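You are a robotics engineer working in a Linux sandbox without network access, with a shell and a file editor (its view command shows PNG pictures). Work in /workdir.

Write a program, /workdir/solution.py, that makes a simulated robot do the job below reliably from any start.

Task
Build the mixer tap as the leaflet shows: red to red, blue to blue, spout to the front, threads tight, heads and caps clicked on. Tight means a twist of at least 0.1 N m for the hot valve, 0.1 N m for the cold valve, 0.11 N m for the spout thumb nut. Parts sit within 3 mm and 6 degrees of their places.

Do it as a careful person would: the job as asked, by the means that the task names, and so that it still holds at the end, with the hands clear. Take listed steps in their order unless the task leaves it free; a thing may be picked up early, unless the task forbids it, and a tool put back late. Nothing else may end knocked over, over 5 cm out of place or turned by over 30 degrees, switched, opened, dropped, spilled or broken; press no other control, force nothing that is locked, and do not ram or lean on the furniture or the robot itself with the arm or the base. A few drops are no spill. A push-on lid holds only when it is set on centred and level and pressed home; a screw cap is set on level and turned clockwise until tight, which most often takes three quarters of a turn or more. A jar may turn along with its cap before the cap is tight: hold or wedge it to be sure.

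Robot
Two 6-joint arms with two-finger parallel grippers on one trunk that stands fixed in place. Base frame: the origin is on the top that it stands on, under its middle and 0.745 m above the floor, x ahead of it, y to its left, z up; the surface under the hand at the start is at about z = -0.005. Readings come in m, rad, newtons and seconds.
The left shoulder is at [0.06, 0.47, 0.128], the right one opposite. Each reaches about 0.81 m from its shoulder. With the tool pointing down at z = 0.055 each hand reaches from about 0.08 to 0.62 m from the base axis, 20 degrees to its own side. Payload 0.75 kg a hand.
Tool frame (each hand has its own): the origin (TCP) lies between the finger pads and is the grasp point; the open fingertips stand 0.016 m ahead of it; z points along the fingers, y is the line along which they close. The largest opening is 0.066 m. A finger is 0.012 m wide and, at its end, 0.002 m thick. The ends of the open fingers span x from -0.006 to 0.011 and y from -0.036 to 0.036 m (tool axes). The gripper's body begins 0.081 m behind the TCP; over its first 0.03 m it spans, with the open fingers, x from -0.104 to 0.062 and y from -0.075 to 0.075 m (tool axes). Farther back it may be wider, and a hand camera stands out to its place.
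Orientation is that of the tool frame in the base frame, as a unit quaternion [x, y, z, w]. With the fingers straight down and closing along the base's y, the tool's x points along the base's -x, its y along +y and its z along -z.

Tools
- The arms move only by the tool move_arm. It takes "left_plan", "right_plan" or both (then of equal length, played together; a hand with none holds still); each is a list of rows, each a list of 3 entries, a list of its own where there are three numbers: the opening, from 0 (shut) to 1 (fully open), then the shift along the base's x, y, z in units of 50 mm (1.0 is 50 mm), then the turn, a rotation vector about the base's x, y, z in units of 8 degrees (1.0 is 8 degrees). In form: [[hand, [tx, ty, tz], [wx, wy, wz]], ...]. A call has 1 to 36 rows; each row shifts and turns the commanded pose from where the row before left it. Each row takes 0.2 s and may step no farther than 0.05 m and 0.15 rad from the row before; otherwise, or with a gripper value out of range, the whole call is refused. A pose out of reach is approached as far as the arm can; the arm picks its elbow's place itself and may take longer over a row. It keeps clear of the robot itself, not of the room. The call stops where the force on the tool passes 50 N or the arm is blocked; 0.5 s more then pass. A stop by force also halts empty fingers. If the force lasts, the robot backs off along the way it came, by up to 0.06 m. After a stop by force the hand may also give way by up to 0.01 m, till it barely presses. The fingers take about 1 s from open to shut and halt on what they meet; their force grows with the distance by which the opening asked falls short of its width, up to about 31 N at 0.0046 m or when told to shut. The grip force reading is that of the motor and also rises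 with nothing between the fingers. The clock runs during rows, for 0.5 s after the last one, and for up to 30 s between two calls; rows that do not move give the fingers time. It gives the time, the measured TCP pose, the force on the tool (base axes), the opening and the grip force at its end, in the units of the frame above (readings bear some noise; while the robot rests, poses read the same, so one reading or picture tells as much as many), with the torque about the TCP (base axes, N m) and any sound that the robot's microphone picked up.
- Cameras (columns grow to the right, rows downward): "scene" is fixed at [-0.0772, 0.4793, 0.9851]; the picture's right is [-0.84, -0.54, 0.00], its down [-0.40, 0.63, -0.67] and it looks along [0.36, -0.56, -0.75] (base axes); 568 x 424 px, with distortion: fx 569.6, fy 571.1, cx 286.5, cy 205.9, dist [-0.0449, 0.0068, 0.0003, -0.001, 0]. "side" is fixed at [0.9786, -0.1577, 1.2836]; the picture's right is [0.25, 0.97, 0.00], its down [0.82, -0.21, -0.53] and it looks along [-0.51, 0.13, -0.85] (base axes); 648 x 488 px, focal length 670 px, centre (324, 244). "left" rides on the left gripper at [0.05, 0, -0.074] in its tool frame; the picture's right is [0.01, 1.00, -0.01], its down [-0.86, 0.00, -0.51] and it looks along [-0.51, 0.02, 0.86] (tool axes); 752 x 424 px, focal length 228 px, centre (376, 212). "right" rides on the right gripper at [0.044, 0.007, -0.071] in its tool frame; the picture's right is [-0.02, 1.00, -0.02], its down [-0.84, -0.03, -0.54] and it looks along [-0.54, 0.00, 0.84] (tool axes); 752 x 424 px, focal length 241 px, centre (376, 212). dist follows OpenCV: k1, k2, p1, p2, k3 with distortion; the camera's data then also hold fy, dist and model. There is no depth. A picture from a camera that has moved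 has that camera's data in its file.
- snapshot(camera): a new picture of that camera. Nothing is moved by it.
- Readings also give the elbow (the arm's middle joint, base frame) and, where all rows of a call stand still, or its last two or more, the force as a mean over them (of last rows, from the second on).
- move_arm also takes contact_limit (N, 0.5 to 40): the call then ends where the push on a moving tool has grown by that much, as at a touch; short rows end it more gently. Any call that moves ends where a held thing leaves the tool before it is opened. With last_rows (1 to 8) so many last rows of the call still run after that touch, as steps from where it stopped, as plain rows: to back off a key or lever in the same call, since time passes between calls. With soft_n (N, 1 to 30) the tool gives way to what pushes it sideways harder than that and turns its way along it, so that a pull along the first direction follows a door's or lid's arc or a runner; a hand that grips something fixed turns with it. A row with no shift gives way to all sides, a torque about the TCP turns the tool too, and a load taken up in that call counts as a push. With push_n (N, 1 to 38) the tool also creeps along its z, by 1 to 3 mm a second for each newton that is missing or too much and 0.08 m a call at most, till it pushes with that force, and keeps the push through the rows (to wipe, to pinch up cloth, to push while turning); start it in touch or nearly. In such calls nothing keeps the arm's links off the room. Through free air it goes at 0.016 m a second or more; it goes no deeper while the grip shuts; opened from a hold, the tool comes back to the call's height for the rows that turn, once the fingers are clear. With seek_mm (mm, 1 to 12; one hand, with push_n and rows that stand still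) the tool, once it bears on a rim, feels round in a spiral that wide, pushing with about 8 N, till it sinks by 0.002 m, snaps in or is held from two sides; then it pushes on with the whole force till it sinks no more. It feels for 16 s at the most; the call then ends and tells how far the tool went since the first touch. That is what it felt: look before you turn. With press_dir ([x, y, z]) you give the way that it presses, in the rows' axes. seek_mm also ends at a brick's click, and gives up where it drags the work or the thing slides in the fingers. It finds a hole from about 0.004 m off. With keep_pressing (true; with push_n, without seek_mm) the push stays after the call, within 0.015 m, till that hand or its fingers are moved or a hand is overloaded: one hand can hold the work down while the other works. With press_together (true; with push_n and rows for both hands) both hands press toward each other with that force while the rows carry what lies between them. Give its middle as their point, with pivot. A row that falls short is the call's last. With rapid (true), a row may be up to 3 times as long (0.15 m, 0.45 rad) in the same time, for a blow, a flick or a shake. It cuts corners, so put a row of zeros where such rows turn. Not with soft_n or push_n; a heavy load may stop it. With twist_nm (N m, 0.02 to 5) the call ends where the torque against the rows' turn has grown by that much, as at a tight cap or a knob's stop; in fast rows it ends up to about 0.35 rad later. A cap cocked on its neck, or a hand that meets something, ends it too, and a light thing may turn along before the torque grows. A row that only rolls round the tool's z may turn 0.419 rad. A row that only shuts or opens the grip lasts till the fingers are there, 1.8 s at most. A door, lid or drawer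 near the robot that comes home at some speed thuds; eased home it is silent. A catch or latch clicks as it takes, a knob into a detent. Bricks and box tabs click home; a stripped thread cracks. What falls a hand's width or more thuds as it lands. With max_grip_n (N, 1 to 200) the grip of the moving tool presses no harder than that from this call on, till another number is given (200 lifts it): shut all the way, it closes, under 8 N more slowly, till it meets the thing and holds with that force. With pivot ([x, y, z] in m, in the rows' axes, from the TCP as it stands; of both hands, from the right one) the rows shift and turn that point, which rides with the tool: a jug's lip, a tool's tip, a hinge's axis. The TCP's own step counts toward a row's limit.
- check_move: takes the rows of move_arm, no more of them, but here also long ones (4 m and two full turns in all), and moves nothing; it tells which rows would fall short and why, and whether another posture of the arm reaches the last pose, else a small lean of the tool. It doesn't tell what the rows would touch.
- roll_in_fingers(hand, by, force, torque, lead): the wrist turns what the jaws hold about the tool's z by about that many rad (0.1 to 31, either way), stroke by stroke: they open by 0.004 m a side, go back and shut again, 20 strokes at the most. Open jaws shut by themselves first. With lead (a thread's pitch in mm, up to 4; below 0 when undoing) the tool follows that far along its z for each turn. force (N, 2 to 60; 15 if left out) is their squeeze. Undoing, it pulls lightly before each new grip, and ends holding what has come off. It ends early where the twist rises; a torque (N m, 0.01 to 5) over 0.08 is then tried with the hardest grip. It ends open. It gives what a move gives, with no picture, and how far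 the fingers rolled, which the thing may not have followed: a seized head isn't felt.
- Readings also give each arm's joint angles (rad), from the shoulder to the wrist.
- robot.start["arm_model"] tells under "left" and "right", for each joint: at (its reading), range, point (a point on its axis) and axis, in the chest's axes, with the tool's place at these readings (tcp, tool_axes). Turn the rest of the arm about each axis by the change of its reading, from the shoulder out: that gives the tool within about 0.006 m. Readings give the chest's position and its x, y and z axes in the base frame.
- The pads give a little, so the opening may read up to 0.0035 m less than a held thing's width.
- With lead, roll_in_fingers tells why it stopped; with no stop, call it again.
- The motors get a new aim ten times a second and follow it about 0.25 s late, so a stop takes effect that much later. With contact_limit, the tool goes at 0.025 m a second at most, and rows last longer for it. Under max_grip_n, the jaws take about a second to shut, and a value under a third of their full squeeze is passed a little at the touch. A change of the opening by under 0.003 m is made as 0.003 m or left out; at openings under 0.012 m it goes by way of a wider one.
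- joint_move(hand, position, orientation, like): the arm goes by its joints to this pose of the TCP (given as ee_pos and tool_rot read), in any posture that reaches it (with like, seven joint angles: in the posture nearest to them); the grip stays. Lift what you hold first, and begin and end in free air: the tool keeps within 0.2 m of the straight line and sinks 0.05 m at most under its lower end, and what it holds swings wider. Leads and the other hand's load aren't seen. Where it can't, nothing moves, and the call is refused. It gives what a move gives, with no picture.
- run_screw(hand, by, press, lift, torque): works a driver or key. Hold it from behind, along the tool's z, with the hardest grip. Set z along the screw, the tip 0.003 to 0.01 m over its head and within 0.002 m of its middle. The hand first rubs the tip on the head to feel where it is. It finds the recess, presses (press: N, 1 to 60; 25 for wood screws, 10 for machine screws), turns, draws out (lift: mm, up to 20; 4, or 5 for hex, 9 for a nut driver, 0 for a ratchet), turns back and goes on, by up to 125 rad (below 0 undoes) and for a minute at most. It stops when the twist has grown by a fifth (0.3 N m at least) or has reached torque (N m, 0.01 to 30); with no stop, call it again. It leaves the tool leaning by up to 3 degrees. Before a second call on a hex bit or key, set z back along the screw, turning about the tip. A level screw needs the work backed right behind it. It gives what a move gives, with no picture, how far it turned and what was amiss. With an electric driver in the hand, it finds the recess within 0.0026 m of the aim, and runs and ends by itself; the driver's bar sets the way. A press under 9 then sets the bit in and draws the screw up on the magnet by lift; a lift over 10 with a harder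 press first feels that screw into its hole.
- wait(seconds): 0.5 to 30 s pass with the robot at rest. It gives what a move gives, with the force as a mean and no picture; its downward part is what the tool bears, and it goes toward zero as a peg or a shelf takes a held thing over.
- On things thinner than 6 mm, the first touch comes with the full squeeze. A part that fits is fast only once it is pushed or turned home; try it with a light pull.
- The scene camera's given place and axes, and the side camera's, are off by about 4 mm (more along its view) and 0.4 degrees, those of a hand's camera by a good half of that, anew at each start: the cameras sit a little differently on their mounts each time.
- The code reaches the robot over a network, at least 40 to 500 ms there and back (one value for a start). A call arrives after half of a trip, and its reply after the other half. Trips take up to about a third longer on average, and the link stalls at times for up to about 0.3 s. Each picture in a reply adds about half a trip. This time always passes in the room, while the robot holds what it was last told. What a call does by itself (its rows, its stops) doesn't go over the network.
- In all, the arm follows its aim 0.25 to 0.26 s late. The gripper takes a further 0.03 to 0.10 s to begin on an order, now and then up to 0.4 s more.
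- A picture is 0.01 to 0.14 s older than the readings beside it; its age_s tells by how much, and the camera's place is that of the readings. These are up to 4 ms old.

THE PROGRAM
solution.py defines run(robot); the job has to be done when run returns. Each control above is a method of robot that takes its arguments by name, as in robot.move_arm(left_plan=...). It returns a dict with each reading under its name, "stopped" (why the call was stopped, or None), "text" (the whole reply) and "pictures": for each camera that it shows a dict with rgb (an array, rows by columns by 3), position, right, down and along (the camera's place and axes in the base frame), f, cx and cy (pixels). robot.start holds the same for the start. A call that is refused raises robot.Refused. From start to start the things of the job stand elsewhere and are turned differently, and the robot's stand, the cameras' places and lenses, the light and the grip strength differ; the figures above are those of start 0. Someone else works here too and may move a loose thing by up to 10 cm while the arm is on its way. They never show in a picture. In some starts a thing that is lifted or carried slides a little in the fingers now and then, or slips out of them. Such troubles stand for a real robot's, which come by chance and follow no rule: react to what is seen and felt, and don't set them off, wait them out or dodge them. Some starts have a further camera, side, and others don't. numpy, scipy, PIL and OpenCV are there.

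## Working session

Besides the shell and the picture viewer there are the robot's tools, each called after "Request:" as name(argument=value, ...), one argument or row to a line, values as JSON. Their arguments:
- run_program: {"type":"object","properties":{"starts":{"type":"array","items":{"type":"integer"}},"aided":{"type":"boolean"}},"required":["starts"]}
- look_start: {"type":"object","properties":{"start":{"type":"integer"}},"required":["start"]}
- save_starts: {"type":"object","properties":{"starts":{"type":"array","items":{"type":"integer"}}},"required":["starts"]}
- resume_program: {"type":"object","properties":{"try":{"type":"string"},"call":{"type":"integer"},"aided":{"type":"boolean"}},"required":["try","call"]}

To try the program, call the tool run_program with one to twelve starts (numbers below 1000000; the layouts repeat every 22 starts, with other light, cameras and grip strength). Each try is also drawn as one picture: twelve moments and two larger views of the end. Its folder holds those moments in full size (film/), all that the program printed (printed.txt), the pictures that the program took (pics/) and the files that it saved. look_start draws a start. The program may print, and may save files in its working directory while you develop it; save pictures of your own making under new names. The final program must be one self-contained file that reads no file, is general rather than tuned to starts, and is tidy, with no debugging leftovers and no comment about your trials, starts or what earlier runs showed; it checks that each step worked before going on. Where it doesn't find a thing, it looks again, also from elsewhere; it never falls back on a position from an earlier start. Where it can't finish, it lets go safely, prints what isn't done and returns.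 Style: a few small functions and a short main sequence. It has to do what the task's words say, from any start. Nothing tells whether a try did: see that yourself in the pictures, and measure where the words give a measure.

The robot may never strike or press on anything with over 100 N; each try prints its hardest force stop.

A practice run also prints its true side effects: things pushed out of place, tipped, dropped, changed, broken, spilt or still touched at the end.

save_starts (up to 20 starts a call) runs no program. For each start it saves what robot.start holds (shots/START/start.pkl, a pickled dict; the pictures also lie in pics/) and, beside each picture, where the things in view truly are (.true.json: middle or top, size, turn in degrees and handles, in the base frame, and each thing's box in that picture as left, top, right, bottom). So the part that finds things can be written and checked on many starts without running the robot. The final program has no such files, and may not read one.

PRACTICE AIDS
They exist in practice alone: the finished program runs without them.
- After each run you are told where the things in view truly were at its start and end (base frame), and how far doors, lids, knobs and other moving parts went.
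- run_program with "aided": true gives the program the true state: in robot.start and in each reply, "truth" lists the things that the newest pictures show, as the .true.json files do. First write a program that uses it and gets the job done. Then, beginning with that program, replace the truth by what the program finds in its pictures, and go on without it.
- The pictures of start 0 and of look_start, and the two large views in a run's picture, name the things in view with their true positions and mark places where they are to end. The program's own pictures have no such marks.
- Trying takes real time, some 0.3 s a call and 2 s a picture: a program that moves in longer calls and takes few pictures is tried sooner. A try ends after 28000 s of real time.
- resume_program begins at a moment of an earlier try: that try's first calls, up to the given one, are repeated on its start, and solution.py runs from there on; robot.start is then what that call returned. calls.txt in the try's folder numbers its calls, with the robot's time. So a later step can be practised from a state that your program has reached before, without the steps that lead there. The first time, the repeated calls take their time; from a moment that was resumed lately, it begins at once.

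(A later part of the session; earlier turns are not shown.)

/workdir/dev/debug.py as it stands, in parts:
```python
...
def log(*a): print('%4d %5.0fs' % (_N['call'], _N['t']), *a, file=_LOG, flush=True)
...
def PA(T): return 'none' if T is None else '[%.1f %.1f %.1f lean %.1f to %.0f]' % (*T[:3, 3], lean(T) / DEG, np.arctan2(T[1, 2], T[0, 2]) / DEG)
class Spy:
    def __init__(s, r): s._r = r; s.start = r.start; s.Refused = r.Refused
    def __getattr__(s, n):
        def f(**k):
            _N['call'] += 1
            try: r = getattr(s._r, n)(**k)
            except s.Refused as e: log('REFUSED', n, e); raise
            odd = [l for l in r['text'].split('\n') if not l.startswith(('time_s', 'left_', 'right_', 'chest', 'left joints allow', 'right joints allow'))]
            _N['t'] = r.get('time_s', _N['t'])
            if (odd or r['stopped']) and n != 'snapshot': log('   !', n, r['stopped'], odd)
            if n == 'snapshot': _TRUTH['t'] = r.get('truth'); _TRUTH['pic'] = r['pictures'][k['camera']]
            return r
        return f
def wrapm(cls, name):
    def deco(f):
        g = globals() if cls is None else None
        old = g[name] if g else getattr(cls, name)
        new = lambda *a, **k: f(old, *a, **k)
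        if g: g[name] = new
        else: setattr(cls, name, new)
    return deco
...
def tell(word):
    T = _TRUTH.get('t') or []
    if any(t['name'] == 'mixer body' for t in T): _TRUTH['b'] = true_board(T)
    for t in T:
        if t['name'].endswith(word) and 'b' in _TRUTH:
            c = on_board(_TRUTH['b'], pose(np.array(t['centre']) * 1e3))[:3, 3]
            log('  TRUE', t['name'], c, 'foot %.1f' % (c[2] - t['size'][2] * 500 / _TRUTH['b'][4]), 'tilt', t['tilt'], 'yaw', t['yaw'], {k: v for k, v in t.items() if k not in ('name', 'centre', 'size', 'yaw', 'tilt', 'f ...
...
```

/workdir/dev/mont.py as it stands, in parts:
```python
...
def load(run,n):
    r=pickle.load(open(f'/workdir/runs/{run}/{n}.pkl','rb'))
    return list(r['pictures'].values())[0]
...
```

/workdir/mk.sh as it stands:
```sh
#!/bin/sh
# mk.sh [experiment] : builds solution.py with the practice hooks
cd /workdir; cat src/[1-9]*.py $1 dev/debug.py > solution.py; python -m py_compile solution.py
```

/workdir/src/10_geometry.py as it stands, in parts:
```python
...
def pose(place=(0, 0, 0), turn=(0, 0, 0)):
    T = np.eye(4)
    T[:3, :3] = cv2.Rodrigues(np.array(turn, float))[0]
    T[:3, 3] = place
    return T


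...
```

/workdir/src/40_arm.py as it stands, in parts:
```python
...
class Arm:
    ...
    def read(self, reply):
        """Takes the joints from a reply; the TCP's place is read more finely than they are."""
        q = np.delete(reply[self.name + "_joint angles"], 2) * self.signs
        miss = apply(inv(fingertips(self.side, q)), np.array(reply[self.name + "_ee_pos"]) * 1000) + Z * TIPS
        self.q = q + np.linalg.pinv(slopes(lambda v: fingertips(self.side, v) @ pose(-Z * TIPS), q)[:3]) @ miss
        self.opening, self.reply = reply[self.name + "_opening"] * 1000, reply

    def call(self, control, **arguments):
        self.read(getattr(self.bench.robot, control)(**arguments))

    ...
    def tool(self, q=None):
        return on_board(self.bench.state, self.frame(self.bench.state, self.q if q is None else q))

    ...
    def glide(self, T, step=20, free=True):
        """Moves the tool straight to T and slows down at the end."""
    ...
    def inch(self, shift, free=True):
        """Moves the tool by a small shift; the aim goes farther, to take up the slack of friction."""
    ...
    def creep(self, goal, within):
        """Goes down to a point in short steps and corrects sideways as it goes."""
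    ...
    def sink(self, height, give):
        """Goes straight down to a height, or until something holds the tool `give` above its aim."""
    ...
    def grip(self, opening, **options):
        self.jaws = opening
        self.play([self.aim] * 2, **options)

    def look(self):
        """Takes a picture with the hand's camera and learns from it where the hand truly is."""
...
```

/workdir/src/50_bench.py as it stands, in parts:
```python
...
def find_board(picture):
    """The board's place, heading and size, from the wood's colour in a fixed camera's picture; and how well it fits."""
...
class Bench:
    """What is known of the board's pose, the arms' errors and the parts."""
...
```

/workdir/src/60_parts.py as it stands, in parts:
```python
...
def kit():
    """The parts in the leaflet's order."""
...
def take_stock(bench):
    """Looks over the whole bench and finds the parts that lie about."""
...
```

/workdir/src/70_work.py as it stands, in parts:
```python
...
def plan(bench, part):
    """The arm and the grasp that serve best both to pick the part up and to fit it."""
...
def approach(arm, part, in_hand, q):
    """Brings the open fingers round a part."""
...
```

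View /workdir/start0/pics/000_side.png

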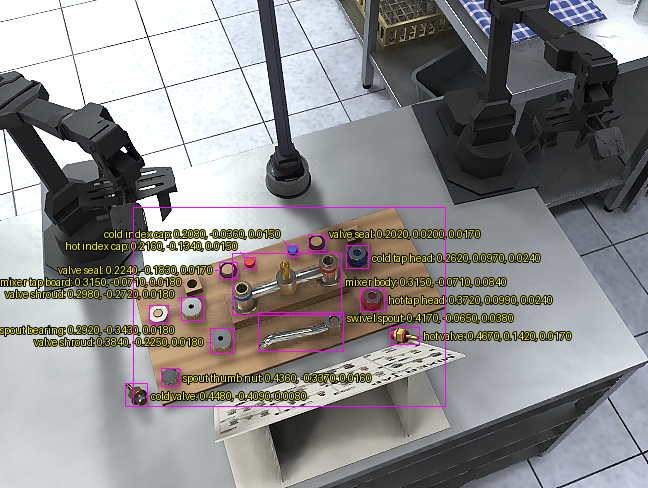

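```bash
cd /workdir && ls runs | tail -30; cat runs/020_start6/log.txt | cut -c1-260 | head -90; cat dev/s.py
```

```text
004_start0
005_start0
006_start0
007_start0
008_start0
009_start0
010_start0
010_start21
010_start3
010_start7
012_start1
012_start11
012_start13
012_start2
013_start0
013_start1
013_start13
013_start16
013_start18
013_start8
014_start8
015_start8
016_start5
016_start7
017_start5
017_start7
018_start4
018_start5
019_start5
020_start6
   5     7s   look 1 left q 0.70 [0.5 -4.8 -0.4 | 0.7 1.9 -0.8] tool [-21.2 113.8 201.3]
   9    11s   look 2 left q 0.70 [1.9 2.1 2.3 | 0.2 0.0 0.2] tool [-132.1  198.2  200.1]
  13    15s   look 3 left q 0.74 [-0.4 1.7 0.2 | -0.2 0.1 -0.2] tool [-20.5 301.1 198.6]
  17    20s   look 4 left q 0.79 [-0.6 0.6 -2.8 | 0.3 0.2 0.1] tool [118.4 198.7 198. ]
  23    27s   look 5 right q 0.71 [5.2 5.9 0.9 | -2.3 2.2 -1.9] tool [ -15.5 -132.3  195.5]
  26    31s   look 6 right q 0.69 [1.7 -0.4 -1.1 | -0.1 0.3 -0.2] tool [-130.1 -202.1  199.2]
  30    35s   look 7 right q 0.67 [1.4 -0.5 0.4 | 0.1 0.0 0.2] tool [ -18.  -299.5  201.3]
  33    38s   look 8 right q 0.72 [0.8 0.0 -0.9 | 0.2 -0.0 0.1] tool [ 119.7 -200.2  197.2]
  33    38s PLAN hot seal [-100.0 100.0 8.0 lean 0.0 to 0] cost 0.8 right hand [-2.5 0.0 1.5 lean 0.0 to 180] q [ 1.4  0.6  1.3  0.   1.2 -0.3] 1.8s
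  37    55s   look 9 right q 0.65 [0.8 1.1 0.8 | -0.1 -0.2 -0.1] tool [-98.7 101.1  60.2]
  37    55s   sight [-100.0 100.0 8.0 lean 0.0 to 0] -> [-99.6 100.4 8.0 lean 0.3 to -84] q 0.82
  39    57s   look 10 right q 0.69 [-0.3 -0.1 0.2 | -0.0 -0.0 0.1] tool [-99.1 102.6  27.4]
  39    57s   sight [-99.6 100.4 8.0 lean 0.3 to -84] -> [-99.8 100.0 8.3 lean 0.5 to -82] q 0.73
  43    62s   creep 0.0 -0.0 7.2 | -0.2 -0.2 5.0 | -0.2 -0.0 2.5 | -0.4 -0.0 0.3
  44    63s   grip 34.5 {'max_grip_n': 200} -> 37.8 22.0 tool [-100.   102.1    6.4] scale 1.023
  47    67s    ! move_arm stopped in row 3 (right hand): the held thing left the tool; the commanded pose is now the measured one ['stopped in row 3 (right hand): the held thing left the tool; the commanded pose is now the measured one']
  49    70s    ! move_arm stopped in row 2 (right hand): the held thing left the tool; the commanded pose is now the measured one ['stopped in row 2 (right hand): the held thing left the tool; the commanded pose is now the measured one']
  52    75s   look 11 right q 0.72 [-0.1 -0.1 -0.2 | 0.0 -0.0 -0.0] tool [-99.5 101.2  46.1]
  52    75s   inspect [-2.1 0.0 1.9 lean 0.5 to -168] -> [-2.1 0.0 1.9 lean 0.5 to -168] q 0.07 open 35.2 at [-99.5 99.1 48.0 lean 0.2 to 84]
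  52    75s TROUBLE it left the fingers
  52    75s   TRUE valve seal [-99.6 101.    9.7] foot 7.7 tilt 0 yaw 98.0 {}
  52    75s   TRUE valve seal [-101.1 -100.5    9.7] foot 7.7 tilt 0 yaw -74.0 {}
  53    76s   grip 66.0 {} -> 66.0 0.0 tool [-99.4 101.1  46.3] scale 1.023
  53    76s PLAN cold seal [-100.0 -100.0 8.0 lean 0.0 to 0] cost 0.8 right hand [-2.5 0.0 1.5 lean 0.0 to 180] q [1.3 0.  2.2 0.  0.8 0.3] 1.4s
  57    82s   look 12 right q 0.61 [-0.1 -0.4 -0.9 | -0.1 0.1 0.1] tool [-96.8 -94.6  64.9]
  57    82s   sight [-100.0 -100.0 8.0 lean 0.0 to 0] -> [-100.5 -100.7 7.8 lean 0.2 to -152] q 0.84
  59    84s   look 13 right q 0.70 [0.1 -0.3 0.1 | -0.1 -0.0 -0.0] tool [-97.9 -97.7  31.2]
  59    84s   sight [-100.5 -100.7 7.8 lean 0.2 to -152] -> [-100.6 -100.6 8.0 lean 0.3 to -147] q 0.73
  63    89s   creep 0.1 0.9 8.0 | -0.4 0.0 5.8 | -0.1 0.9 2.9 | -0.7 -0.6 -0.3
  64    91s   grip 34.5 {'max_grip_n': 200} -> 37.8 21.0 tool [-99.1 -99.4   6.1] scale 1.024
  67    94s    ! move_arm stopped in row 3 (right hand): the held thing left the tool; the commanded pose is now the measured one ['stopped in row 3 (right hand): the held thing left the tool; the commanded pose is now the measured one']
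  71   101s   look 14 right q 0.63 [-0.1 -0.1 -0.2 | -0.0 0.1 0.0] tool [-98.7 -99.6  51.8]
  71   101s   inspect [-1.9 -0.0 1.8 lean 0.2 to 131] -> [-1.9 -0.0 1.8 lean 0.2 to 131] q 0.08 open 34.4 at [-100.0 -100.9 53.6 lean 0.4 to 168]
  71   101s TROUBLE it left the fingers
  71   101s   TRUE valve seal [-99.6 101.    9.7] foot 7.7 tilt 0 yaw 98.0 {}
  71   101s   TRUE valve seal [-121.4  -88.6   10.6] foot 8.7 tilt 28 yaw -80.0 {}
  72   102s   grip 66.0 {} -> 66.0 0.1 tool [-97.7 -99.7  52.5] scale 1.024
  72   102s PLAN cold valve [10.0 -342.1 9.2 lean 106.1 to -161] cost 4.1 right hand [23.0 0.0 6.0 lean 90.0 to 180] q [ 0.1 -0.4  2.7  0.2  0.5 -0.5] 1.3s
  75   107s   look 15 right q 0.64 [-0.1 -0.6 -1.2 | 0.2 0.0 0.2] tool [ -15.8 -351.9   51.8]
  75   107s   sight [10.0 -342.1 9.2 lean 106.1 to -161] -> [10.4 -342.9 9.5 lean 105.9 to -163] q 0.65
  77   109s   look 16 right q 0.67 [0.1 0.0 -0.0 | 0.0 -0.0 0.0] tool [  -9.1 -350.4   20.1]
  77   109s   sight [10.4 -342.9 9.5 lean 105.9 to -163] -> [10.4 -342.8 9.5 lean 106.0 to -163] q 0.66
  81   114s   creep -0.0 1.5 8.0 | 0.3 0.4 5.6 | 0.4 0.2 3.2 | -0.2 0.2 -0.6
  82   116s   grip 21.7 {'max_grip_n': 200} -> 29.8 32.4 tool [  -9.1 -348.6   -3.3] scale 1.024
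  84   118s   look 17 right q 0.73 [0.1 -0.3 -0.3 | 0.0 -0.0 0.0] tool [  -8.2 -349.6   43.6]
  84   118s   inspect [23.1 -0.3 6.7 lean 89.7 to 179] -> [22.6 -0.1 6.4 lean 89.6 to 179] q 0.57 open 29.8 at [10.8 -343.8 56.1 lean 106.0 to -164]
  89   124s   look 18 right q 0.65 [-0.1 -0.1 0.2 | -0.1 0.0 0.1] tool [  6.8 -88.9 152.9]
  89   124s   inspect [22.6 -0.1 6.4 lean 89.6 to 179] -> [22.4 0.0 7.0 lean 90.0 to 180] q 0.53 open 29.8 at [-0.5 -89.3 130.6 lean 0.9 to 24]
  91   127s   creep -0.6 0.2 2.4 | -0.7 -0.0 -0.8
  92   127s   look 19 right q 0.56 [0.1 0.0 -0.5 | 0.1 -0.1 0.0] tool [  7.  -89.5 124.6]
  92   127s   inspect [22.4 0.0 7.0 lean 90.0 to 180] -> [22.3 0.1 7.3 lean 90.3 to 180] q 0.53 open 29.8 at [-0.5 -90.0 102.3 lean 1.0 to 44]
  94   130s   creep -0.5 -0.0 4.3 | -0.8 -0.2 4.9 | -1.5 1.0 5.4
  97   134s   sink 0.0 0.0 19.9 | -0.8 0.6 20.8 | -2.1 1.1 21.2 | -1.8 1.5 20.6
  98   134s   look 20 right q 0.57 [0.0 0.1 0.0 | 0.0 0.0 -0.0] tool [  4.3 -87.  126.5]
  98   134s   TRUE hot valve [-159.8  210.6    0.9] foot -29.0 tilt 105 yaw 172.0 {}
  98   134s   TRUE cold valve [ -3.3 -87.2 132.9] foot 103.1 tilt 3 yaw 157.0 {}
  99   135s   grip 45.8 {} -> 45.8 0.1 tool [  4.6 -86.5 125.8] scale 1.024
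 101   136s   look 21 right q 0.62 [-0.1 -0.3 -0.1 | 0.0 -0.0 0.1] tool [-13.6 -86.  140.6]
 101   136s   TRUE hot valve [-159.8  210.6    0.9] foot -29.0 tilt 105 yaw 172.0 {}
 101   136s   TRUE cold valve [ -2.6 -81.4 118.2] foot 88.4 tilt 22 yaw 158.0 {}
 106   144s   look 22 right q 0.68 [-0.0 0.3 0.5 | -0.1 -0.1 -0.1] tool [  2.2 -91.  151.1]
 108   146s   look 23 right q 0.64 [0.1 -0.2 0.1 | -0.1 -0.0 -0.0] tool [  0.8 -91.  114.8]
 110   148s   creep 0.8 -1.0 6.3 | 0.8 -0.6 2.8 | -0.1 0.1 0.1
 111   151s   grip 0.0 {'max_grip_n': 8} -> 29.9 5.3 tool [ -0.9 -89.8 107.2] scale 1.024
 112   152s roll q5 -1.90 d 6 0.17 open 29.9 5.9 [ -0.8 -89.4 107.1]
 113   153s roll q5 -1.60 d 4 0.17 open 29.8 5.5 [ -0.5 -89.  107.1]
 114   154s roll q5 -1.31 d 11 0.15 open 29.8 5.2 [ -0.3 -88.8 107. ]
 115   156s roll q5 -1.01 d 9 0.13 open 29.8 5.0 [ -0.3 -88.7 106.9]
 116   157s roll q5 -0.71 d 11 0.1 open 29.8 5.6 [ -0.2 -88.7 106.9]
 117   158s roll q5 -0.41 d 7 0.12 open 29.8 5.1 [ -0.  -88.8 106.9]
 118   160s roll q5 -0.10 d 0 0.02 open 28.6 6.4 [ -0.  -90.  107.1]
 119   161s roll q5 0.20 d 7 0.1 open 26.4 5.5 [  0.5 -89.7 107. ]
 120   163s roll q5 0.49 d 10 0.1 open 26.4 5.2 [  0.3 -89.9 106.9]
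 121   164s roll q5 0.79 d 10 0.11 open 26.4 5.9 [  0.4 -90.  106.9]
 122   165s roll q5 1.10 d 4 0.1 open 26.4 5.5 [  0.4 -90.1 106.8]
 123   166s roll q5 1.40 d 7 0.08 open 26.4 5.7 [  0.4 -90.2 106.7]
 124   168s roll q5 1.70 d 6 0.06 open 26.4 5.4 [  0.3 -90.3 106.6]
 125   169s roll q5 1.99 d 7 0.12 open 26.4 5.2 [  0.2 -90.4 106.4]
 126   169s   look 24 right q 0.70 [-0.2 0.4 0.0 | -0.1 0.1 0.1] tool [ -0.2 -90.  105.7]
 126   169s   TRUE cold valve [ -0.7 -90.4 116.3] foot 86.4 tilt 0 yaw -58.0 {}
 127   170s   grip 46.0 {} -> 46.4 0.1 tool [ -1.4 -89.8 105.9] scale 1.024
 130   179s   look 25 right q 0.61 [-0.2 0.5 0.4 | -0.2 -0.1 0.0] tool [ -0.2 -90.6 114.9]
 132   182s   creep -0.2 -0.6 6.4 | -0.1 -0.6 3.2 | 0.1 -0.3 0.3
 133   184s   grip 0.0 {'max_grip_n': 8} -> 26.2 9.7 tool [ -0.6 -90.2 107.2] scale 1.024
 134   185s roll q5 -1.90 d 12 0.12 open 26.2 9.6 [ -0.6 -89.9 107.1]
 135   186s roll q5 -1.60 d 10 0.13 open 26.2 9.3 [ -0.4 -89.7 107.2]
 136   188s roll q5 -1.30 d 10 0.11 open 26.2 9.4 [ -0.1 -89.5 107.1]
 137   189s roll q5 -1.00 d 11 0.13 open 26.2 9.0 [ -0.  -89.4 107.1]
 138   190s roll q5 -0.70 d 13 0.12 open 26.2 9.5 [  0.2 -89.4 107. ]
 139   191s roll q5 -0.40 d 12 0.1 open 26.2 9.6 [  0.3 -89.4 107.3]
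from d2 import *
# s.py run zoom box views... : model overlay
run=sys.argv[1];z=int(sys.argv[2]);box={'f':(0,0,752,424),'c':(256,60,496,300),'w':(196,20,556,340),'n':(296,110,456,270)}[sys.argv[3][0]]
L=[];K=kit()
for a in sys.argv[4:]:
    if ':' in a: run,a=a.split(':')
    v=loadv(run,int(a));B=[(p.shape,T) for p,T in zip(K,v.d['poses']) if T is not None]
    sets=[(v.edges(FIXED,B,pose(),5),pose())]+([(v.edges(B,FIXED,pose(),5),pose())] if B else [])
    L.append(draw(v,[] if sys.argv[3][1:] else sets,z,box,a))
grid(L,max(1,1510//L[0].shape[1]))
```

```bash
cd /workdir && cat runs/019_start5/log.txt | cut -c1-200 | sed -n 9,60p; cd dev; python s.py 019_start5 3 c- 10 11 12 13
```

```text
  30    33s PLAN cold seal [-100.0 -100.0 8.0 lean 0.0 to 0] cost 1.1 right hand [-2.5 0.0 1.5 lean 0.0 to 180] q [1.  0.3 1.9 0.1 1.  0.3] 1.2s
  34    46s   look 9 right q 0.64 [-2.0 -0.4 -0.7 | -0.2 -0.1 -0.1] tool [-99.5 -97.   58.5]
  34    46s   sight [-100.0 -100.0 8.0 lean 0.0 to 0] -> [-100.0 -99.8 8.4 lean 0.4 to -143] q 0.79
  36    47s   look 10 right q 0.57 [-0.2 -0.1 0.4 | -0.1 -0.0 -0.1] tool [-98.7 -98.8  29.2]
  36    47s   sight [-100.0 -99.8 8.4 lean 0.4 to -143] -> [-100.0 -99.7 8.5 lean 0.5 to -140] q 0.71
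  40    52s   creep -0.3 0.3 7.6 | -0.1 -0.0 4.9 | -0.1 -0.1 2.3 | 0.1 0.7 -1.1
  41    54s   grip 0.0 {'max_grip_n': 10} -> 36.0 8.9 tool [-98.2 -98.4   5. ] scale 0.969
  42    54s   look 11 right q 0.49 [-0.1 0.3 -0.3 | 0.0 -0.0 -0.0] tool [-98.3 -98.7   4.5]
  44    56s   look 12 right q 0.52 [0.5 -0.0 0.1 | 0.0 0.0 0.0] tool [-99.2 -99.8   4.5]
  44    56s up [-0.9 -1.1  0. ] 36.0 9.2 [-3.7, -3.9, -0.8] [ -1.9  -8.7 -16.   -2.5   6.    6.1]
  44    56s   TRUE valve seal [-99.2  99.6  10.3] foot 8.3 tilt 0 yaw -101.0 {}
  44    56s   TRUE valve seal [ -99.6 -101.3   10.3] foot 8.3 tilt 0 yaw -96.0 {}
  46    57s   look 13 right q 0.50 [-0.2 0.1 -0.1 | -0.0 -0.0 -0.0] tool [-99.3 -99.9   6.6]
  46    57s up [-1.  -1.2  2.1] 36.0 8.6 [-3.3, -3.4, -1.9] [ -2.7 -10.4 -16.3  -3.6   1.2   6.1]
  46    57s   TRUE valve seal [-99.2  99.6  10.3] foot 8.3 tilt 0 yaw -101.0 {}
  46    57s   TRUE valve seal [ -99.6 -101.3   12.4] foot 10.3 tilt 1 yaw -96.0 {}
  48    58s   look 14 right q 0.51 [0.1 -0.1 0.0 | -0.0 -0.0 -0.0] tool [ -98.6 -100.     8.3]
  48    58s up [-0.3 -1.4  3.8] 36.0 8.6 [-3.9, -4.2, -1.3] [ -2.2 -12.1 -18.2  -4.2   1.1   5.9]
  48    58s   TRUE valve seal [-99.2  99.6  10.3] foot 8.3 tilt 0 yaw -101.0 {}
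  48    58s   TRUE valve seal [ -98.6 -101.3   14.4] foot 12.4 tilt 1 yaw -97.0 {}
  50    60s   look 15 right q 0.50 [0.0 -0.0 0.3 | 0.0 -0.0 0.0] tool [-98.  -98.9  11. ]
  50    60s up [ 0.3 -0.3  6.5] 35.7 12.0 [-0.2, -1.6, -2.8] [  3.6 -16.3 -16.1  -4.6   0.8  12.5]
  50    60s   TRUE valve seal [-99.2  99.6  10.3] foot 8.3 tilt 0 yaw -101.0 {}
  50    60s   TRUE valve seal [ -98.6 -100.3   15.5] foot 13.4 tilt 2 yaw -97.0 {}
  52    62s   look 16 right q 0.43 [-0.2 0.1 0.1 | -0.0 -0.0 -0.0] tool [-97.8 -99.5  13.5]
  52    62s up [ 0.4 -0.8  8.9] 29.7 0.2 [-1.6, -2.9, -3.5] [  3.7 -21.3 -15.5  -1.8  -3.1   8.5]
  52    62s   TRUE valve seal [-99.2  99.6  10.3] foot 8.3 tilt 0 yaw -101.0 {}
  52    62s   TRUE valve seal [ -97.6 -101.3   16.5] foot 14.4 tilt 3 yaw -96.0 {}
  54    64s   look 17 right q 0.43 [-0.4 0.0 0.2 | -0.0 -0.1 -0.0] tool [-98.8 -98.5  14.9]
  54    64s up [-0.5  0.1 10.4] 17.7 6.9 [0.0, -0.4, -4.4] [  1.2 -24.7 -17.   -1.6   1.    6.5]
  54    64s   TRUE valve seal [-99.2  99.6  10.3] foot 8.3 tilt 0 yaw -101.0 {}
  54    64s   TRUE valve seal [-99.6 -99.2  17.5] foot 15.5 tilt 0 yaw -96.0 {}
  56    65s   look 18 right q 0.44 [-0.3 -0.1 0.4 | -0.0 -0.1 0.0] tool [-98.8 -98.9  16.3]
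  56    65s up [-0.5 -0.3 11.8] 17.5 8.6 [-0.3, 0.1, -5.2] [ -5.5 -27.5 -15.2  -0.5  -2.3   0.3]
  56    65s   TRUE valve seal [-99.2  99.6  10.3] foot 8.3 tilt 0 yaw -101.0 {}
  56    65s   TRUE valve seal [ -99.6 -100.2   18.6] foot 16.5 tilt 1 yaw -96.0 {}
  58    66s   look 19 right q 0.58 [-0.4 -0.3 0.0 | -0.0 0.0 -0.0] tool [-99.1 -98.9  46.2]
  58    66s   inspect [-2.0 0.0 4.0 lean 0.7 to -168] -> [-2.0 0.0 4.0 lean 0.7 to -168] q 0.11 open 17.5 at [-100.4 -100.1 50.3 lean 1.3 to 75]
  58    66s TROUBLE it left the fingers
  58    66s   TRUE valve seal [-99.2  99.6  10.3] foot 8.3 tilt 0 yaw -101.0 {}
  58    66s   TRUE valve seal [ -99.6 -100.2   48.4] foot 46.4 tilt 0 yaw -96.0 {}
  59    68s   grip 66.0 {} -> 65.8 0.0 tool [-99.2 -98.6  46.9] scale 0.969
  59    68s PLAN cold valve [91.1 -351.9 9.6 lean 104.8 to -15] cost 4.6 right hand [22.6 0.0 1.6 lean 80.0 to 180] q [ 0.1  0.6  1.4  0.2  1.6 -2.8] 1.0s
  65    76s   look 20 right q 0.79 [0.6 -5.8 -1.7 | 0.2 0.1 0.0] tool [ 123.6 -360.1   56.5]
  65    76s   sight [91.1 -351.9 9.6 lean 104.8 to -15] -> [86.5 -348.5 11.0 lean 103.7 to -14] q 0.51
  67    78s   look 21 right q 0.86 [0.3 -2.2 0.7 | -0.2 0.1 0.1] tool [ 106.8 -353.9   20.6]
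  67    78s   sight [86.5 -348.5 11.0 lean 103.7 to -14] -> [87.4 -348.7 12.5 lean 102.0 to -15] q 0.39
  75    88s   creep 0.8 -0.4 7.3 | 0.7 -0.4 4.9 | -0.7 -0.4 0.9 | -0.9 -0.6 -0.3 | -1.7 0.2 0.1 | -0.5 0.6 1.0 | -0.1 0.5 0.7 | 0.2 0.4 0.4
  76    89s   grip 0.0 {'max_grip_n': 30} -> 28.0 33.1 tool [ 107.5 -354.3    2.5] scale 0.973
  78    92s   look 22 right q 0.89 [-0.1 0.0 0.0 | 0.0 -0.0 -0.0] tool [ 106.5 -355.8   37.9]
  78    92s   inspect [23.1 0.1 1.5 lean 80.3 to -180] -> [23.3 -0.1 3.5 lean 82.5 to 180] q 0.49 open 28.0 at [86.9 -350.3 49.9 lean 104.5 to -15]
  83    99s   look 23 right q 0.58 [0.9 -0.5 -0.0 | 0.0 0.3 -0.1] tool [  7.  -87.6 151.7]
```

View /workdir/v/a.png

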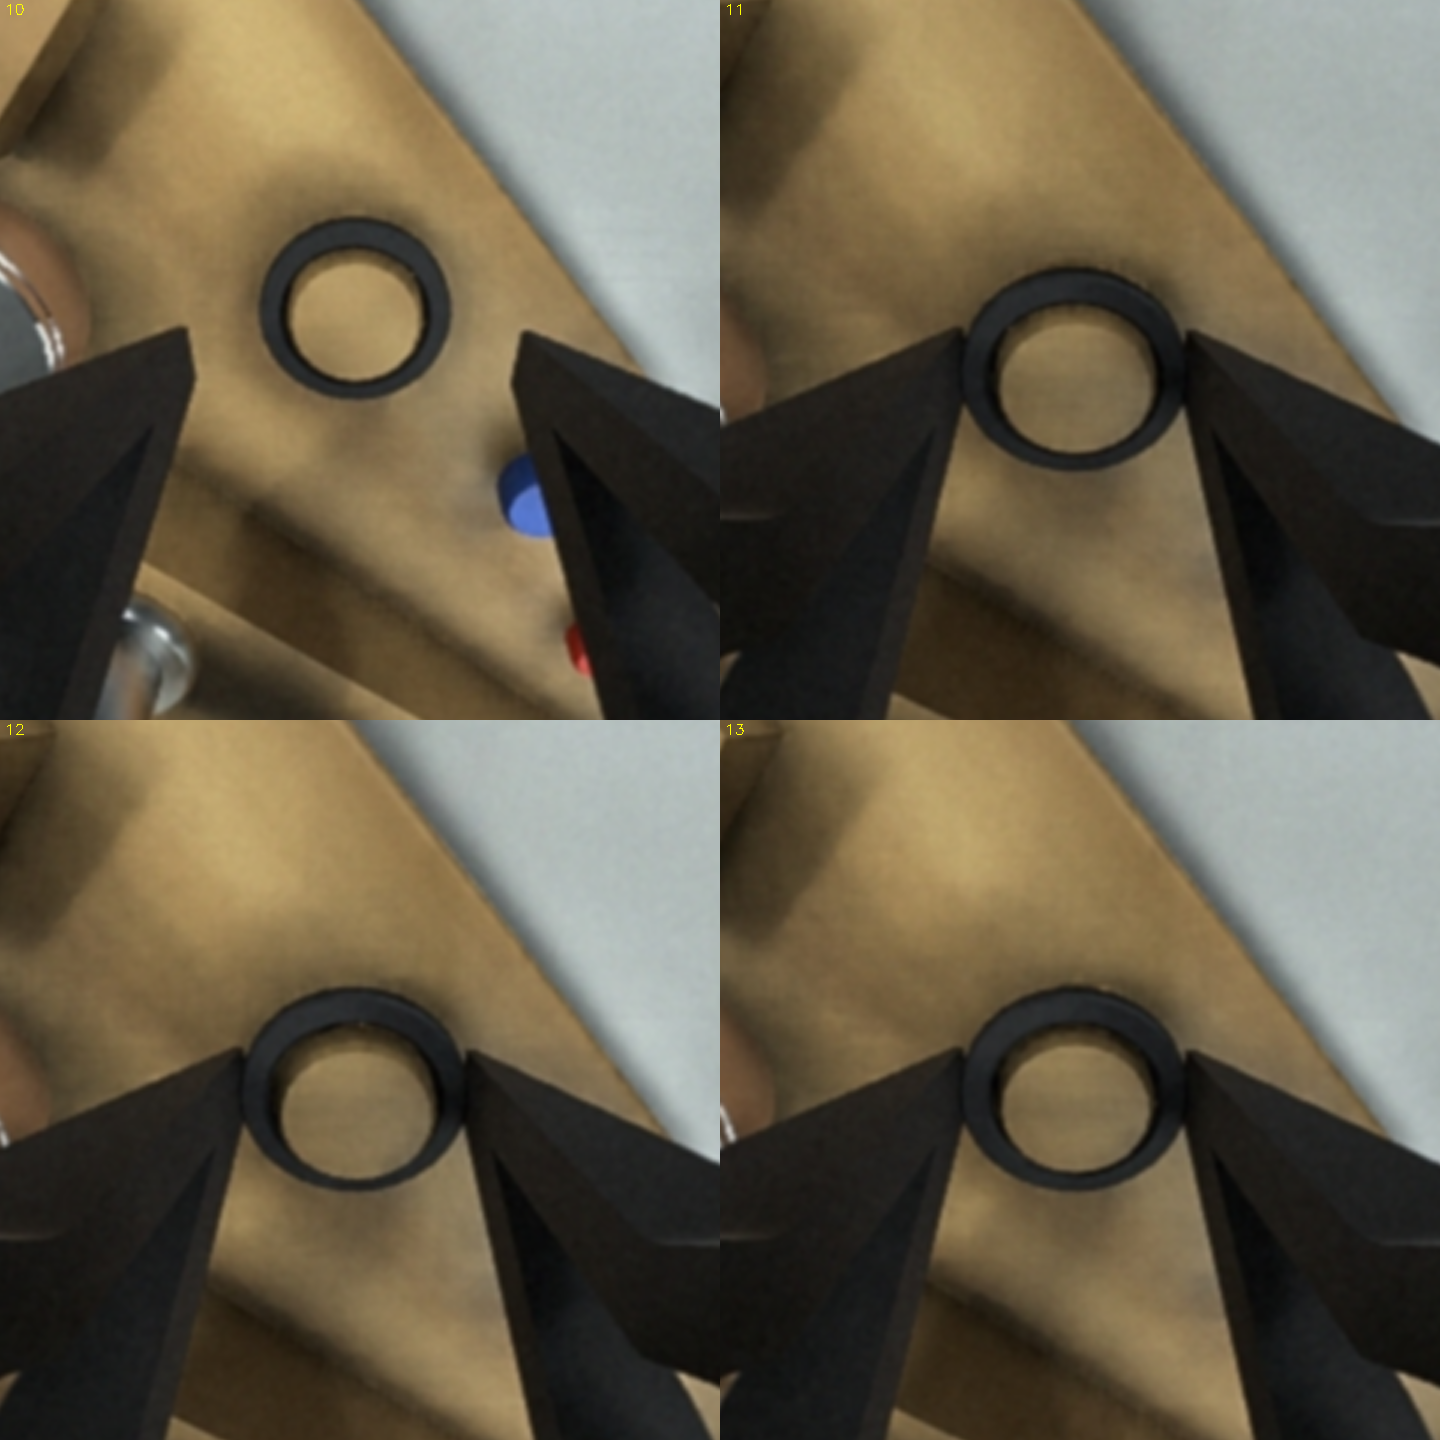

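```bash
cd /workdir && python - <<'E'
s=open('dev/debug.py').read()
s=s.replace("""            _N['call'] += 1
""","""            if _B:
                b=_B[0]; pickle.dump((_N['call'], b.state, b.spread, [{k:(b.parts.index(v) if k=='load' and v else v) for k,v in vars(a).items() if k not in('bench','reply')} for a in b.arms], [(p.pose,p.in_hand,p.seat) for p in b.parts]), _CK); _CK.flush()
            _N['call'] += 1
""")
s=s.replace("class Spy:","""_B=[]; _CK=open('ck.pkl','wb')
def resumed(robot, run, call):
    f=open('/workdir/runs/%s/ck.pkl'%run,'rb')
    while True:
        c=pickle.load(f)
        if c[0]==call: break
    b=Bench(robot,kit()); b.state,b.spread=c[1:3]; _N['call']=call
    for a,d in zip(b.arms,c[3]):
        vars(a).update(d); a.load=None if a.load is None else b.parts[a.load]
    for p,d in zip(b.parts,c[4]): p.pose,p.in_hand=d[:2]
    return b
class Spy:""")
s+="""@wrapm(Bench, '__init__')
def _(old, b, *r):
    old(b, *r); _B[:] = [b]
"""
open('dev/debug.py','w').write(s)
E
cat > dev/x4.py <<'E'
def run(robot):
    bench = Bench(robot, kit())
    bench.state[:5] = find_board(robot.start['pictures']['scene'])[1]
    take_stock(bench)
    k=int(round(robot.start['right_ee_pos'][0]*1e4))%3
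    for part,(F,pinch) in zip(bench.parts[:2],[[(1,37),(2,37)],[(1,4),(2,4)],[(3,4),(4,2)]][k]):
        part.depth=6
        _, arm, in_hand, q = plan(bench, part)
        approach(arm, part, in_hand, q)
        log('TEST',F,pinch)
        arm.grip(max(0,part.width*bench.state[4]-pinch)*(pinch<30),max_grip_n=F)
        start=arm.tool();L=[]
        for i in range(9):
            arm.inch(np.r_[0.6*(start-arm.tool())[:2,3],1.5]); L.append('%.1f: %.1f %.1fN'%((arm.tool()-start)[2,3],arm.opening,arm.reply[arm.name+'_gripper_force']))
        log('UP',' | '.join(L))
        arm.look();tell('seal')
        arm.glide(pose(Z*45)@start,6); arm.call('wait',seconds=3)
        arm.look();tell('seal');log('OPEN',arm.opening,arm.reply[arm.name+'_gripper_force'])
        arm.glide(pose(Z*16)@start,6);arm.creep(start[:3,3]+Z*9,.5);arm.sink(start[2,3],4);arm.look();tell('seal')
        arm.grip(50);arm.glide(pose(Z*45)@start);arm.look();tell('seal')
E
./mk.sh dev/x4.py; python - <<'E'
import pickle
for s in range(0,26):
    d=pickle.load(open(f'/workdir/shots/{s}/start.pkl','rb')); print(s,int(round(d['right_ee_pos'][0]*1e4))%3,end='; ')
E
```

```text
0 0; 1 2; 2 2; 3 1; 4 1; 5 0; 6 1; 7 1; 8 2; 9 0; 10 1; 11 2; 12 2; 13 2; 14 0; 15 2; 16 0; 17 0; 18 0; 19 0; 20 0; 21 2; 22 0; 23 1; 24 0; 25 0; 
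```

Request:
run_program(
  starts=[0,3,8],
  aided=true,
)

```text
start 0: the program ran to its end; ended at 188 s after 111 calls; force stops 0; side effects: none; picture: runs/021_start0/film.png
truly, at the start (base frame, m): valve seal middle [0.202, 0.02, 0.017], turned 78.0 degrees; valve shroud middle [0.384, -0.225, 0.018], turned 87.0 degrees; valve seal middle [0.224, -0.183, 0.017], turned 91.0 degrees; valve shroud middle [0.298, -0.272, 0.018], turned 48.0 degrees; spout bearing middle [0.292, -0.343, 0.018], turned -91.0 degrees; swivel spout middle [0.417, -0.065, 0.038], turned 6.0 degrees; hot valve middle [0.467, 0.142, 0.017], turned 30.0 degrees; hot tap head middle [0.372, 0.099, 0.024], turned -82.0 degrees; hot index cap middle [0.216, -0.134, 0.015], turned 103.0 degrees; cold valve middle [0.448, -0.409, 0.008], turned -82.0 degrees; cold tap head middle [0.262, 0.097, 0.024], turned 21.0 degrees; cold index cap middle [0.208, -0.036, 0.015], turned 125.0 degrees; spout thumb nut middle [0.436, -0.337, 0.016], turned 59.0 degrees; mixer body middle [0.315, -0.071, 0.084], turned -84.0 degrees; mixer tap board middle [0.315, -0.071, 0.018], turned -84.0 degrees
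truly, at the end (base frame, m): valve seal middle [0.202, 0.02, 0.017], turned 77.0 degrees; valve shroud middle [0.384, -0.225, 0.018], turned 87.0 degrees; valve seal middle [0.224, -0.183, 0.017], turned 88.0 degrees; valve shroud middle [0.298, -0.272, 0.018], turned 48.0 degrees; spout bearing middle [0.292, -0.343, 0.018], turned -91.0 degrees; swivel spout middle [0.417, -0.065, 0.038], turned 6.0 degrees; hot valve middle [0.467, 0.142, 0.017], turned 30.0 degrees; hot tap head middle [0.372, 0.099, 0.024], turned -82.0 degrees; hot index cap middle [0.216, -0.134, 0.015], turned 103.0 degrees; cold valve middle [0.448, -0.409, 0.008], turned -82.0 degrees; cold tap head middle [0.262, 0.097, 0.024], turned 21.0 degrees; cold index cap middle [0.208, -0.036, 0.015], turned 125.0 degrees; spout thumb nut middle [0.436, -0.337, 0.016], turned 59.0 degrees; mixer body middle [0.315, -0.07, 0.084], turned -84.0 degrees; mixer tap board middle [0.315, -0.07, 0.018], turned -84.0 degrees; mixer tap leaflet middle [0.587, -0.045, 0.128], turned -85.0 degrees

start 3: the program ran to its end; ended at 163 s after 110 calls; force stops 0; side effects: none; picture: runs/021_start3/film.png
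truly, at the start (base frame, m): valve seal middle [0.244, 0.022, 0.019], turned -88.0 degrees; valve shroud middle [0.316, 0.125, 0.019], turned -26.0 degrees; valve seal middle [0.223, -0.168, 0.019], turned 69.0 degrees; valve shroud middle [0.296, -0.271, 0.019], turned 9.0 degrees; spout bearing middle [0.254, -0.328, 0.019], turned -81.0 degrees; swivel spout middle [0.424, -0.099, 0.038], turned -6.0 degrees; hot valve middle [0.207, 0.101, 0.013], turned 88.0 degrees; hot tap head middle [0.407, -0.255, 0.024], turned -116.0 degrees; hot index cap middle [0.237, -0.058, 0.016], turned -166.0 degrees; cold valve middle [0.448, -0.357, 0.01], turned -14.0 degrees; cold tap head middle [0.438, 0.055, 0.024], turned -123.0 degrees; cold index cap middle [0.225, -0.124, 0.016], turned 28.0 degrees; spout thumb nut middle [0.259, -0.398, 0.006], turned -123.0 degrees; mixer body middle [0.329, -0.084, 0.081], turned -96.0 degrees; mixer tap board middle [0.329, -0.084, 0.019], turned -96.0 degrees; mixer tap leaflet middle [0.594, -0.141, 0.13], turned -97.0 degrees
truly, at the end (base frame, m): valve seal middle [0.244, 0.023, 0.019], turned -87.0 degrees; valve shroud middle [0.316, 0.125, 0.019], turned -26.0 degrees; valve seal middle [0.225, -0.173, 0.02], turned 75.0 degrees; valve shroud middle [0.296, -0.271, 0.019], turned 9.0 degrees; spout bearing middle [0.254, -0.328, 0.019], turned -81.0 degrees; swivel spout middle [0.424, -0.099, 0.038], turned -6.0 degrees; hot valve middle [0.207, 0.101, 0.013], turned 88.0 degrees; hot tap head middle [0.408, -0.255, 0.024], turned -116.0 degrees; hot index cap middle [0.237, -0.058, 0.016], turned -166.0 degrees; cold valve middle [0.448, -0.357, 0.01], turned -14.0 degrees; cold tap head middle [0.438, 0.054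, 0.024], turned -123.0 degrees; cold index cap middle [0.225, -0.124, 0.016], turned 28.0 degrees; spout thumb nut middle [0.259, -0.398, 0.006], turned -123.0 degrees; mixer body middle [0.329, -0.084, 0.081], turned -96.0 degrees; mixer tap board middle [0.329, -0.084, 0.019], turned -96.0 degrees; mixer tap leaflet middle [0.594, -0.141, 0.13], turned -97.0 degrees

start 8: the program ran to its end; ended at 170 s after 111 calls; force stops 0; side effects: none; picture: runs/021_start8/film.png
truly, at the start (base frame, m): valve seal middle [0.24, 0.063, 0.018], turned -98.0 degrees; valve shroud middle [0.331, 0.141, 0.019], turned -123.0 degrees; valve seal middle [0.254, -0.14, 0.018], turned 82.0 degrees; valve shroud middle [0.356, -0.22, 0.019], turned 55.0 degrees; spout bearing middle [0.314, -0.302, 0.018], turned -59.0 degrees; swivel spout middle [0.45, -0.031, 0.039], turned 4.0 degrees; hot valve middle [0.518, 0.252, 0.008], turned 67.0 degrees; hot tap head middle [0.452, -0.218, 0.024], turned 76.0 degrees; hot index cap middle [0.249, -0.085, 0.015], turned 15.0 degrees; cold valve middle [0.416, -0.35, 0.012], turned -133.0 degrees; cold tap head middle [0.415, 0.133, 0.024], turned -126.0 degrees; cold index cap middle [0.243, -0.014, 0.015], turned 156.0 degrees; spout thumb nut middle [0.228, -0.252, 0.017], turned -11.0 degrees; mixer body middle [0.348, -0.032, 0.084], turned -86.0 degrees; mixer tap board middle [0.348, -0.032, 0.019], turned -86.0 degrees; mixer tap leaflet middle [0.614, -0.021, 0.128], turned -86.0 degrees
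truly, at the end (base frame, m): valve seal middle [0.245, 0.06, 0.019], turned -95.0 degrees; valve shroud middle [0.331, 0.141, 0.019], turned -123.0 degrees; valve seal middle [0.254, -0.14, 0.018], turned 86.0 degrees; valve shroud middle [0.356, -0.22, 0.019], turned 55.0 degrees; spout bearing middle [0.314, -0.302, 0.018], turned -59.0 degrees; swivel spout middle [0.45, -0.031, 0.039], turned 4.0 degrees; hot valve middle [0.518, 0.252, 0.008], turned 67.0 degrees; hot tap head middle [0.452, -0.218, 0.024], turned 76.0 degrees; hot index cap middle [0.249, -0.085, 0.015], turned 15.0 degrees; cold valve middle [0.416, -0.35, 0.012], turned -133.0 degrees; cold tap head middle [0.415, 0.133, 0.024], turned -126.0 degrees; cold index cap middle [0.243, -0.014, 0.015], turned 156.0 degrees; spout thumb nut middle [0.228, -0.252, 0.017], turned -11.0 degrees; mixer body middle [0.348, -0.032, 0.084], turned -86.0 degrees; mixer tap board middle [0.348, -0.032, 0.019], turned -86.0 degrees; mixer tap leaflet middle [0.614, -0.021, 0.128], turned -86.0 degrees
```

```bash
cd /workdir && for s in 0 3 8; do echo == $s; grep -E "TEST|UP|OPEN|grip|TRUE|CRASH|sink" runs/021_start$s/log.txt | grep -v "foot [78]\.. tilt 0" | cut -c1-230; done
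```

```text
== 0
  45    81s TEST 1 37
  46    84s   grip 0.0 {'max_grip_n': 1} -> 38.4 3.8 tool [-101.4   98.8    2.5] scale 1.017
  55    97s UP 0.0: 38.4 3.4N | 2.0: 38.4 2.8N | 3.9: 38.4 2.9N | 4.8: 38.4 2.9N | 7.1: 38.4 2.6N | 9.1: 37.8 0.9N | 10.3: 38.1 2.1N | 11.0: 38.1 2.9N | 11.5: 38.1 2.4N
  56    97s   TRUE valve seal [-101.6  100.2   18.5] foot 16.5 tilt 16 yaw 76.0 {}
  60   106s OPEN 0.0 8.0
  68   119s   sink 0.0 0.0 11.3 | 0.1 0.0 11.2 | -0.0 -0.1 11.3
  70   122s   grip 50.0 {} -> 50.1 0.1 tool [-99.7  98.8  14.1] scale 1.018
  84   144s TEST 2 37
  85   148s   grip 0.0 {'max_grip_n': 2} -> 38.4 4.0 tool [-99.8 -98.3   3.7] scale 1.019
  94   161s UP 0.4: 38.4 3.5N | 2.3: 38.4 3.9N | 3.3: 38.4 4.0N | 4.9: 38.4 3.6N | 5.8: 38.4 3.3N | 7.0: 38.1 1.2N | 8.9: 38.1 4.3N | 10.4: 37.8 1.5N | 11.3: 38.1 2.9N
  95   161s   TRUE valve seal [-101.   -99.6   15.5] foot 13.6 tilt 5 yaw 90.0 {}
  99   170s OPEN 0.0 24.6
 107   183s   sink 0.0 0.0 11.5 | -0.1 0.1 11.5 | 0.0 0.1 11.5
 109   186s   grip 50.0 {} -> 48.6 0.1 tool [ -88.9 -106.4   14.8] scale 1.019
== 3
  43    67s TEST 1 4
  44    69s   grip 31.9 {'max_grip_n': 1} -> 35.8 3.3 tool [-99.2  97.7   3.5] scale 0.954
  54    84s UP 1.3: 35.8 2.9N | 3.2: 35.8 3.2N | 4.2: 35.8 2.0N | 5.5: 35.8 2.4N | 7.7: 35.8 3.4N | 9.0: 35.8 3.2N | 8.8: 35.8 3.5N | 10.6: 35.5 1.9N | 12.5: 32.0 0.0N
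  58    91s OPEN 32.0 0.1
  65   101s   sink 0.0 0.0 9.5 | 0.6 -1.0 8.4 | 0.6 -1.2 8.4 | -0.3 0.5 8.3
  67   103s   grip 50.0 {} -> 49.9 0.1 tool [-97.6  99.3  12.2] scale 0.955
  82   123s TEST 2 4
  83   126s   grip 31.9 {'max_grip_n': 2} -> 36.2 2.9 tool [ -99.2 -100.6    3.6] scale 0.956
  92   138s UP 1.0: 36.2 3.3N | 1.7: 36.2 3.9N | 2.9: 36.2 3.8N | 3.8: 36.2 3.4N | 6.0: 36.2 3.7N | 7.9: 36.2 3.8N | 8.4: 35.8 2.6N | 10.6: 35.2 5.5N | 11.8: 35.5 2.3N
  93   138s   TRUE valve seal [-99.7 -99.7  12.6] foot 10.5 tilt 10 yaw 70.0 {}
  97   146s   TRUE valve seal [ -98.5 -101.7   12.6] foot 10.5 tilt 17 yaw 70.0 {}
  97   146s OPEN 31.7 0.1
 106   159s   sink 0.0 0.0 8.6 | 0.5 -0.9 3.7 | 0.3 -0.8 3.6 | 0.2 -0.5 3.5 | 0.5 -0.7 3.6
 107   159s   TRUE valve seal [ -98.2 -103.7   11.5] foot 9.4 tilt 32 yaw 75.0 {}
 108   161s   grip 50.0 {} -> 49.6 0.1 tool [ -98.1 -102.     7.5] scale 0.956
 110   163s   TRUE valve seal [ -98.2 -103.7   11.5] foot 9.4 tilt 32 yaw 75.0 {}
== 8
  46    76s TEST 3 4
  47    78s   grip 34.3 {'max_grip_n': 3} -> 38.4 4.2 tool [-101.2  100.     1.1] scale 1.018
  56    92s UP 1.2: 38.4 3.9N | 3.4: 38.4 3.7N | 5.0: 38.4 3.5N | 6.6: 38.2 5.9N | 7.1: 38.2 3.3N | 7.8: 38.2 4.0N | 7.8: 38.4 4.3N | 8.2: 38.2 3.2N | 11.8: 37.7 4.9N
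  57    92s   TRUE valve seal [-99.5  97.6  15.3] foot 13.3 tilt 5 yaw -94.0 {}
  61   100s OPEN 33.8 0.1
  69   111s   sink 0.0 0.0 11.3 | 0.0 0.1 11.3 | 0.0 -0.0 11.2
  71   113s   grip 50.0 {} -> 49.7 0.0 tool [-102.   101.1    6.4] scale 1.017
  73   115s   TRUE valve seal [-94.6  97.2  11.3] foot 9.4 tilt 33 yaw -95.0 {}
  85   132s TEST 4 2
  86   135s   grip 36.3 {'max_grip_n': 4} -> 38.4 3.5 tool [-98.6 -98.2   4.4] scale 1.017
  96   150s UP 0.4: 38.4 3.6N | 1.6: 38.4 3.7N | 1.6: 38.4 3.8N | 3.4: 38.4 4.1N | 4.7: 38.4 4.1N | 5.8: 38.2 3.3N | 9.2: 37.7 4.4N | 10.9: 37.0 1.6N | 11.1: 36.6 0.1N
  97   150s   TRUE valve seal [-94.6  97.2  11.3] foot 9.4 tilt 33 yaw -95.0 {}
 100   156s   TRUE valve seal [-94.6  97.2  11.3] foot 9.4 tilt 33 yaw -95.0 {}
 100   156s OPEN 36.6 0.0
 107   167s   sink 0.0 0.0 8.0 | 0.0 0.1 7.7 | 0.0 0.1 7.7
 108   167s   TRUE valve seal [-94.6  97.2  11.3] foot 9.4 tilt 33 yaw -95.0 {}
 109   168s   grip 50.0 {} -> 50.6 0.1 tool [-98.5 -98.6  11.9] scale 1.017
 111   170s   TRUE valve seal [-94.6  97.2  11.3] foot 9.4 tilt 33 yaw -95.0 {}
```

```bash
cd /workdir/dev && python s.py 021_start0 3 n- 11 17 021_start3:11 021_start8:11 019_start5:15 16 17 18 19
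```

```text
(no output)
```

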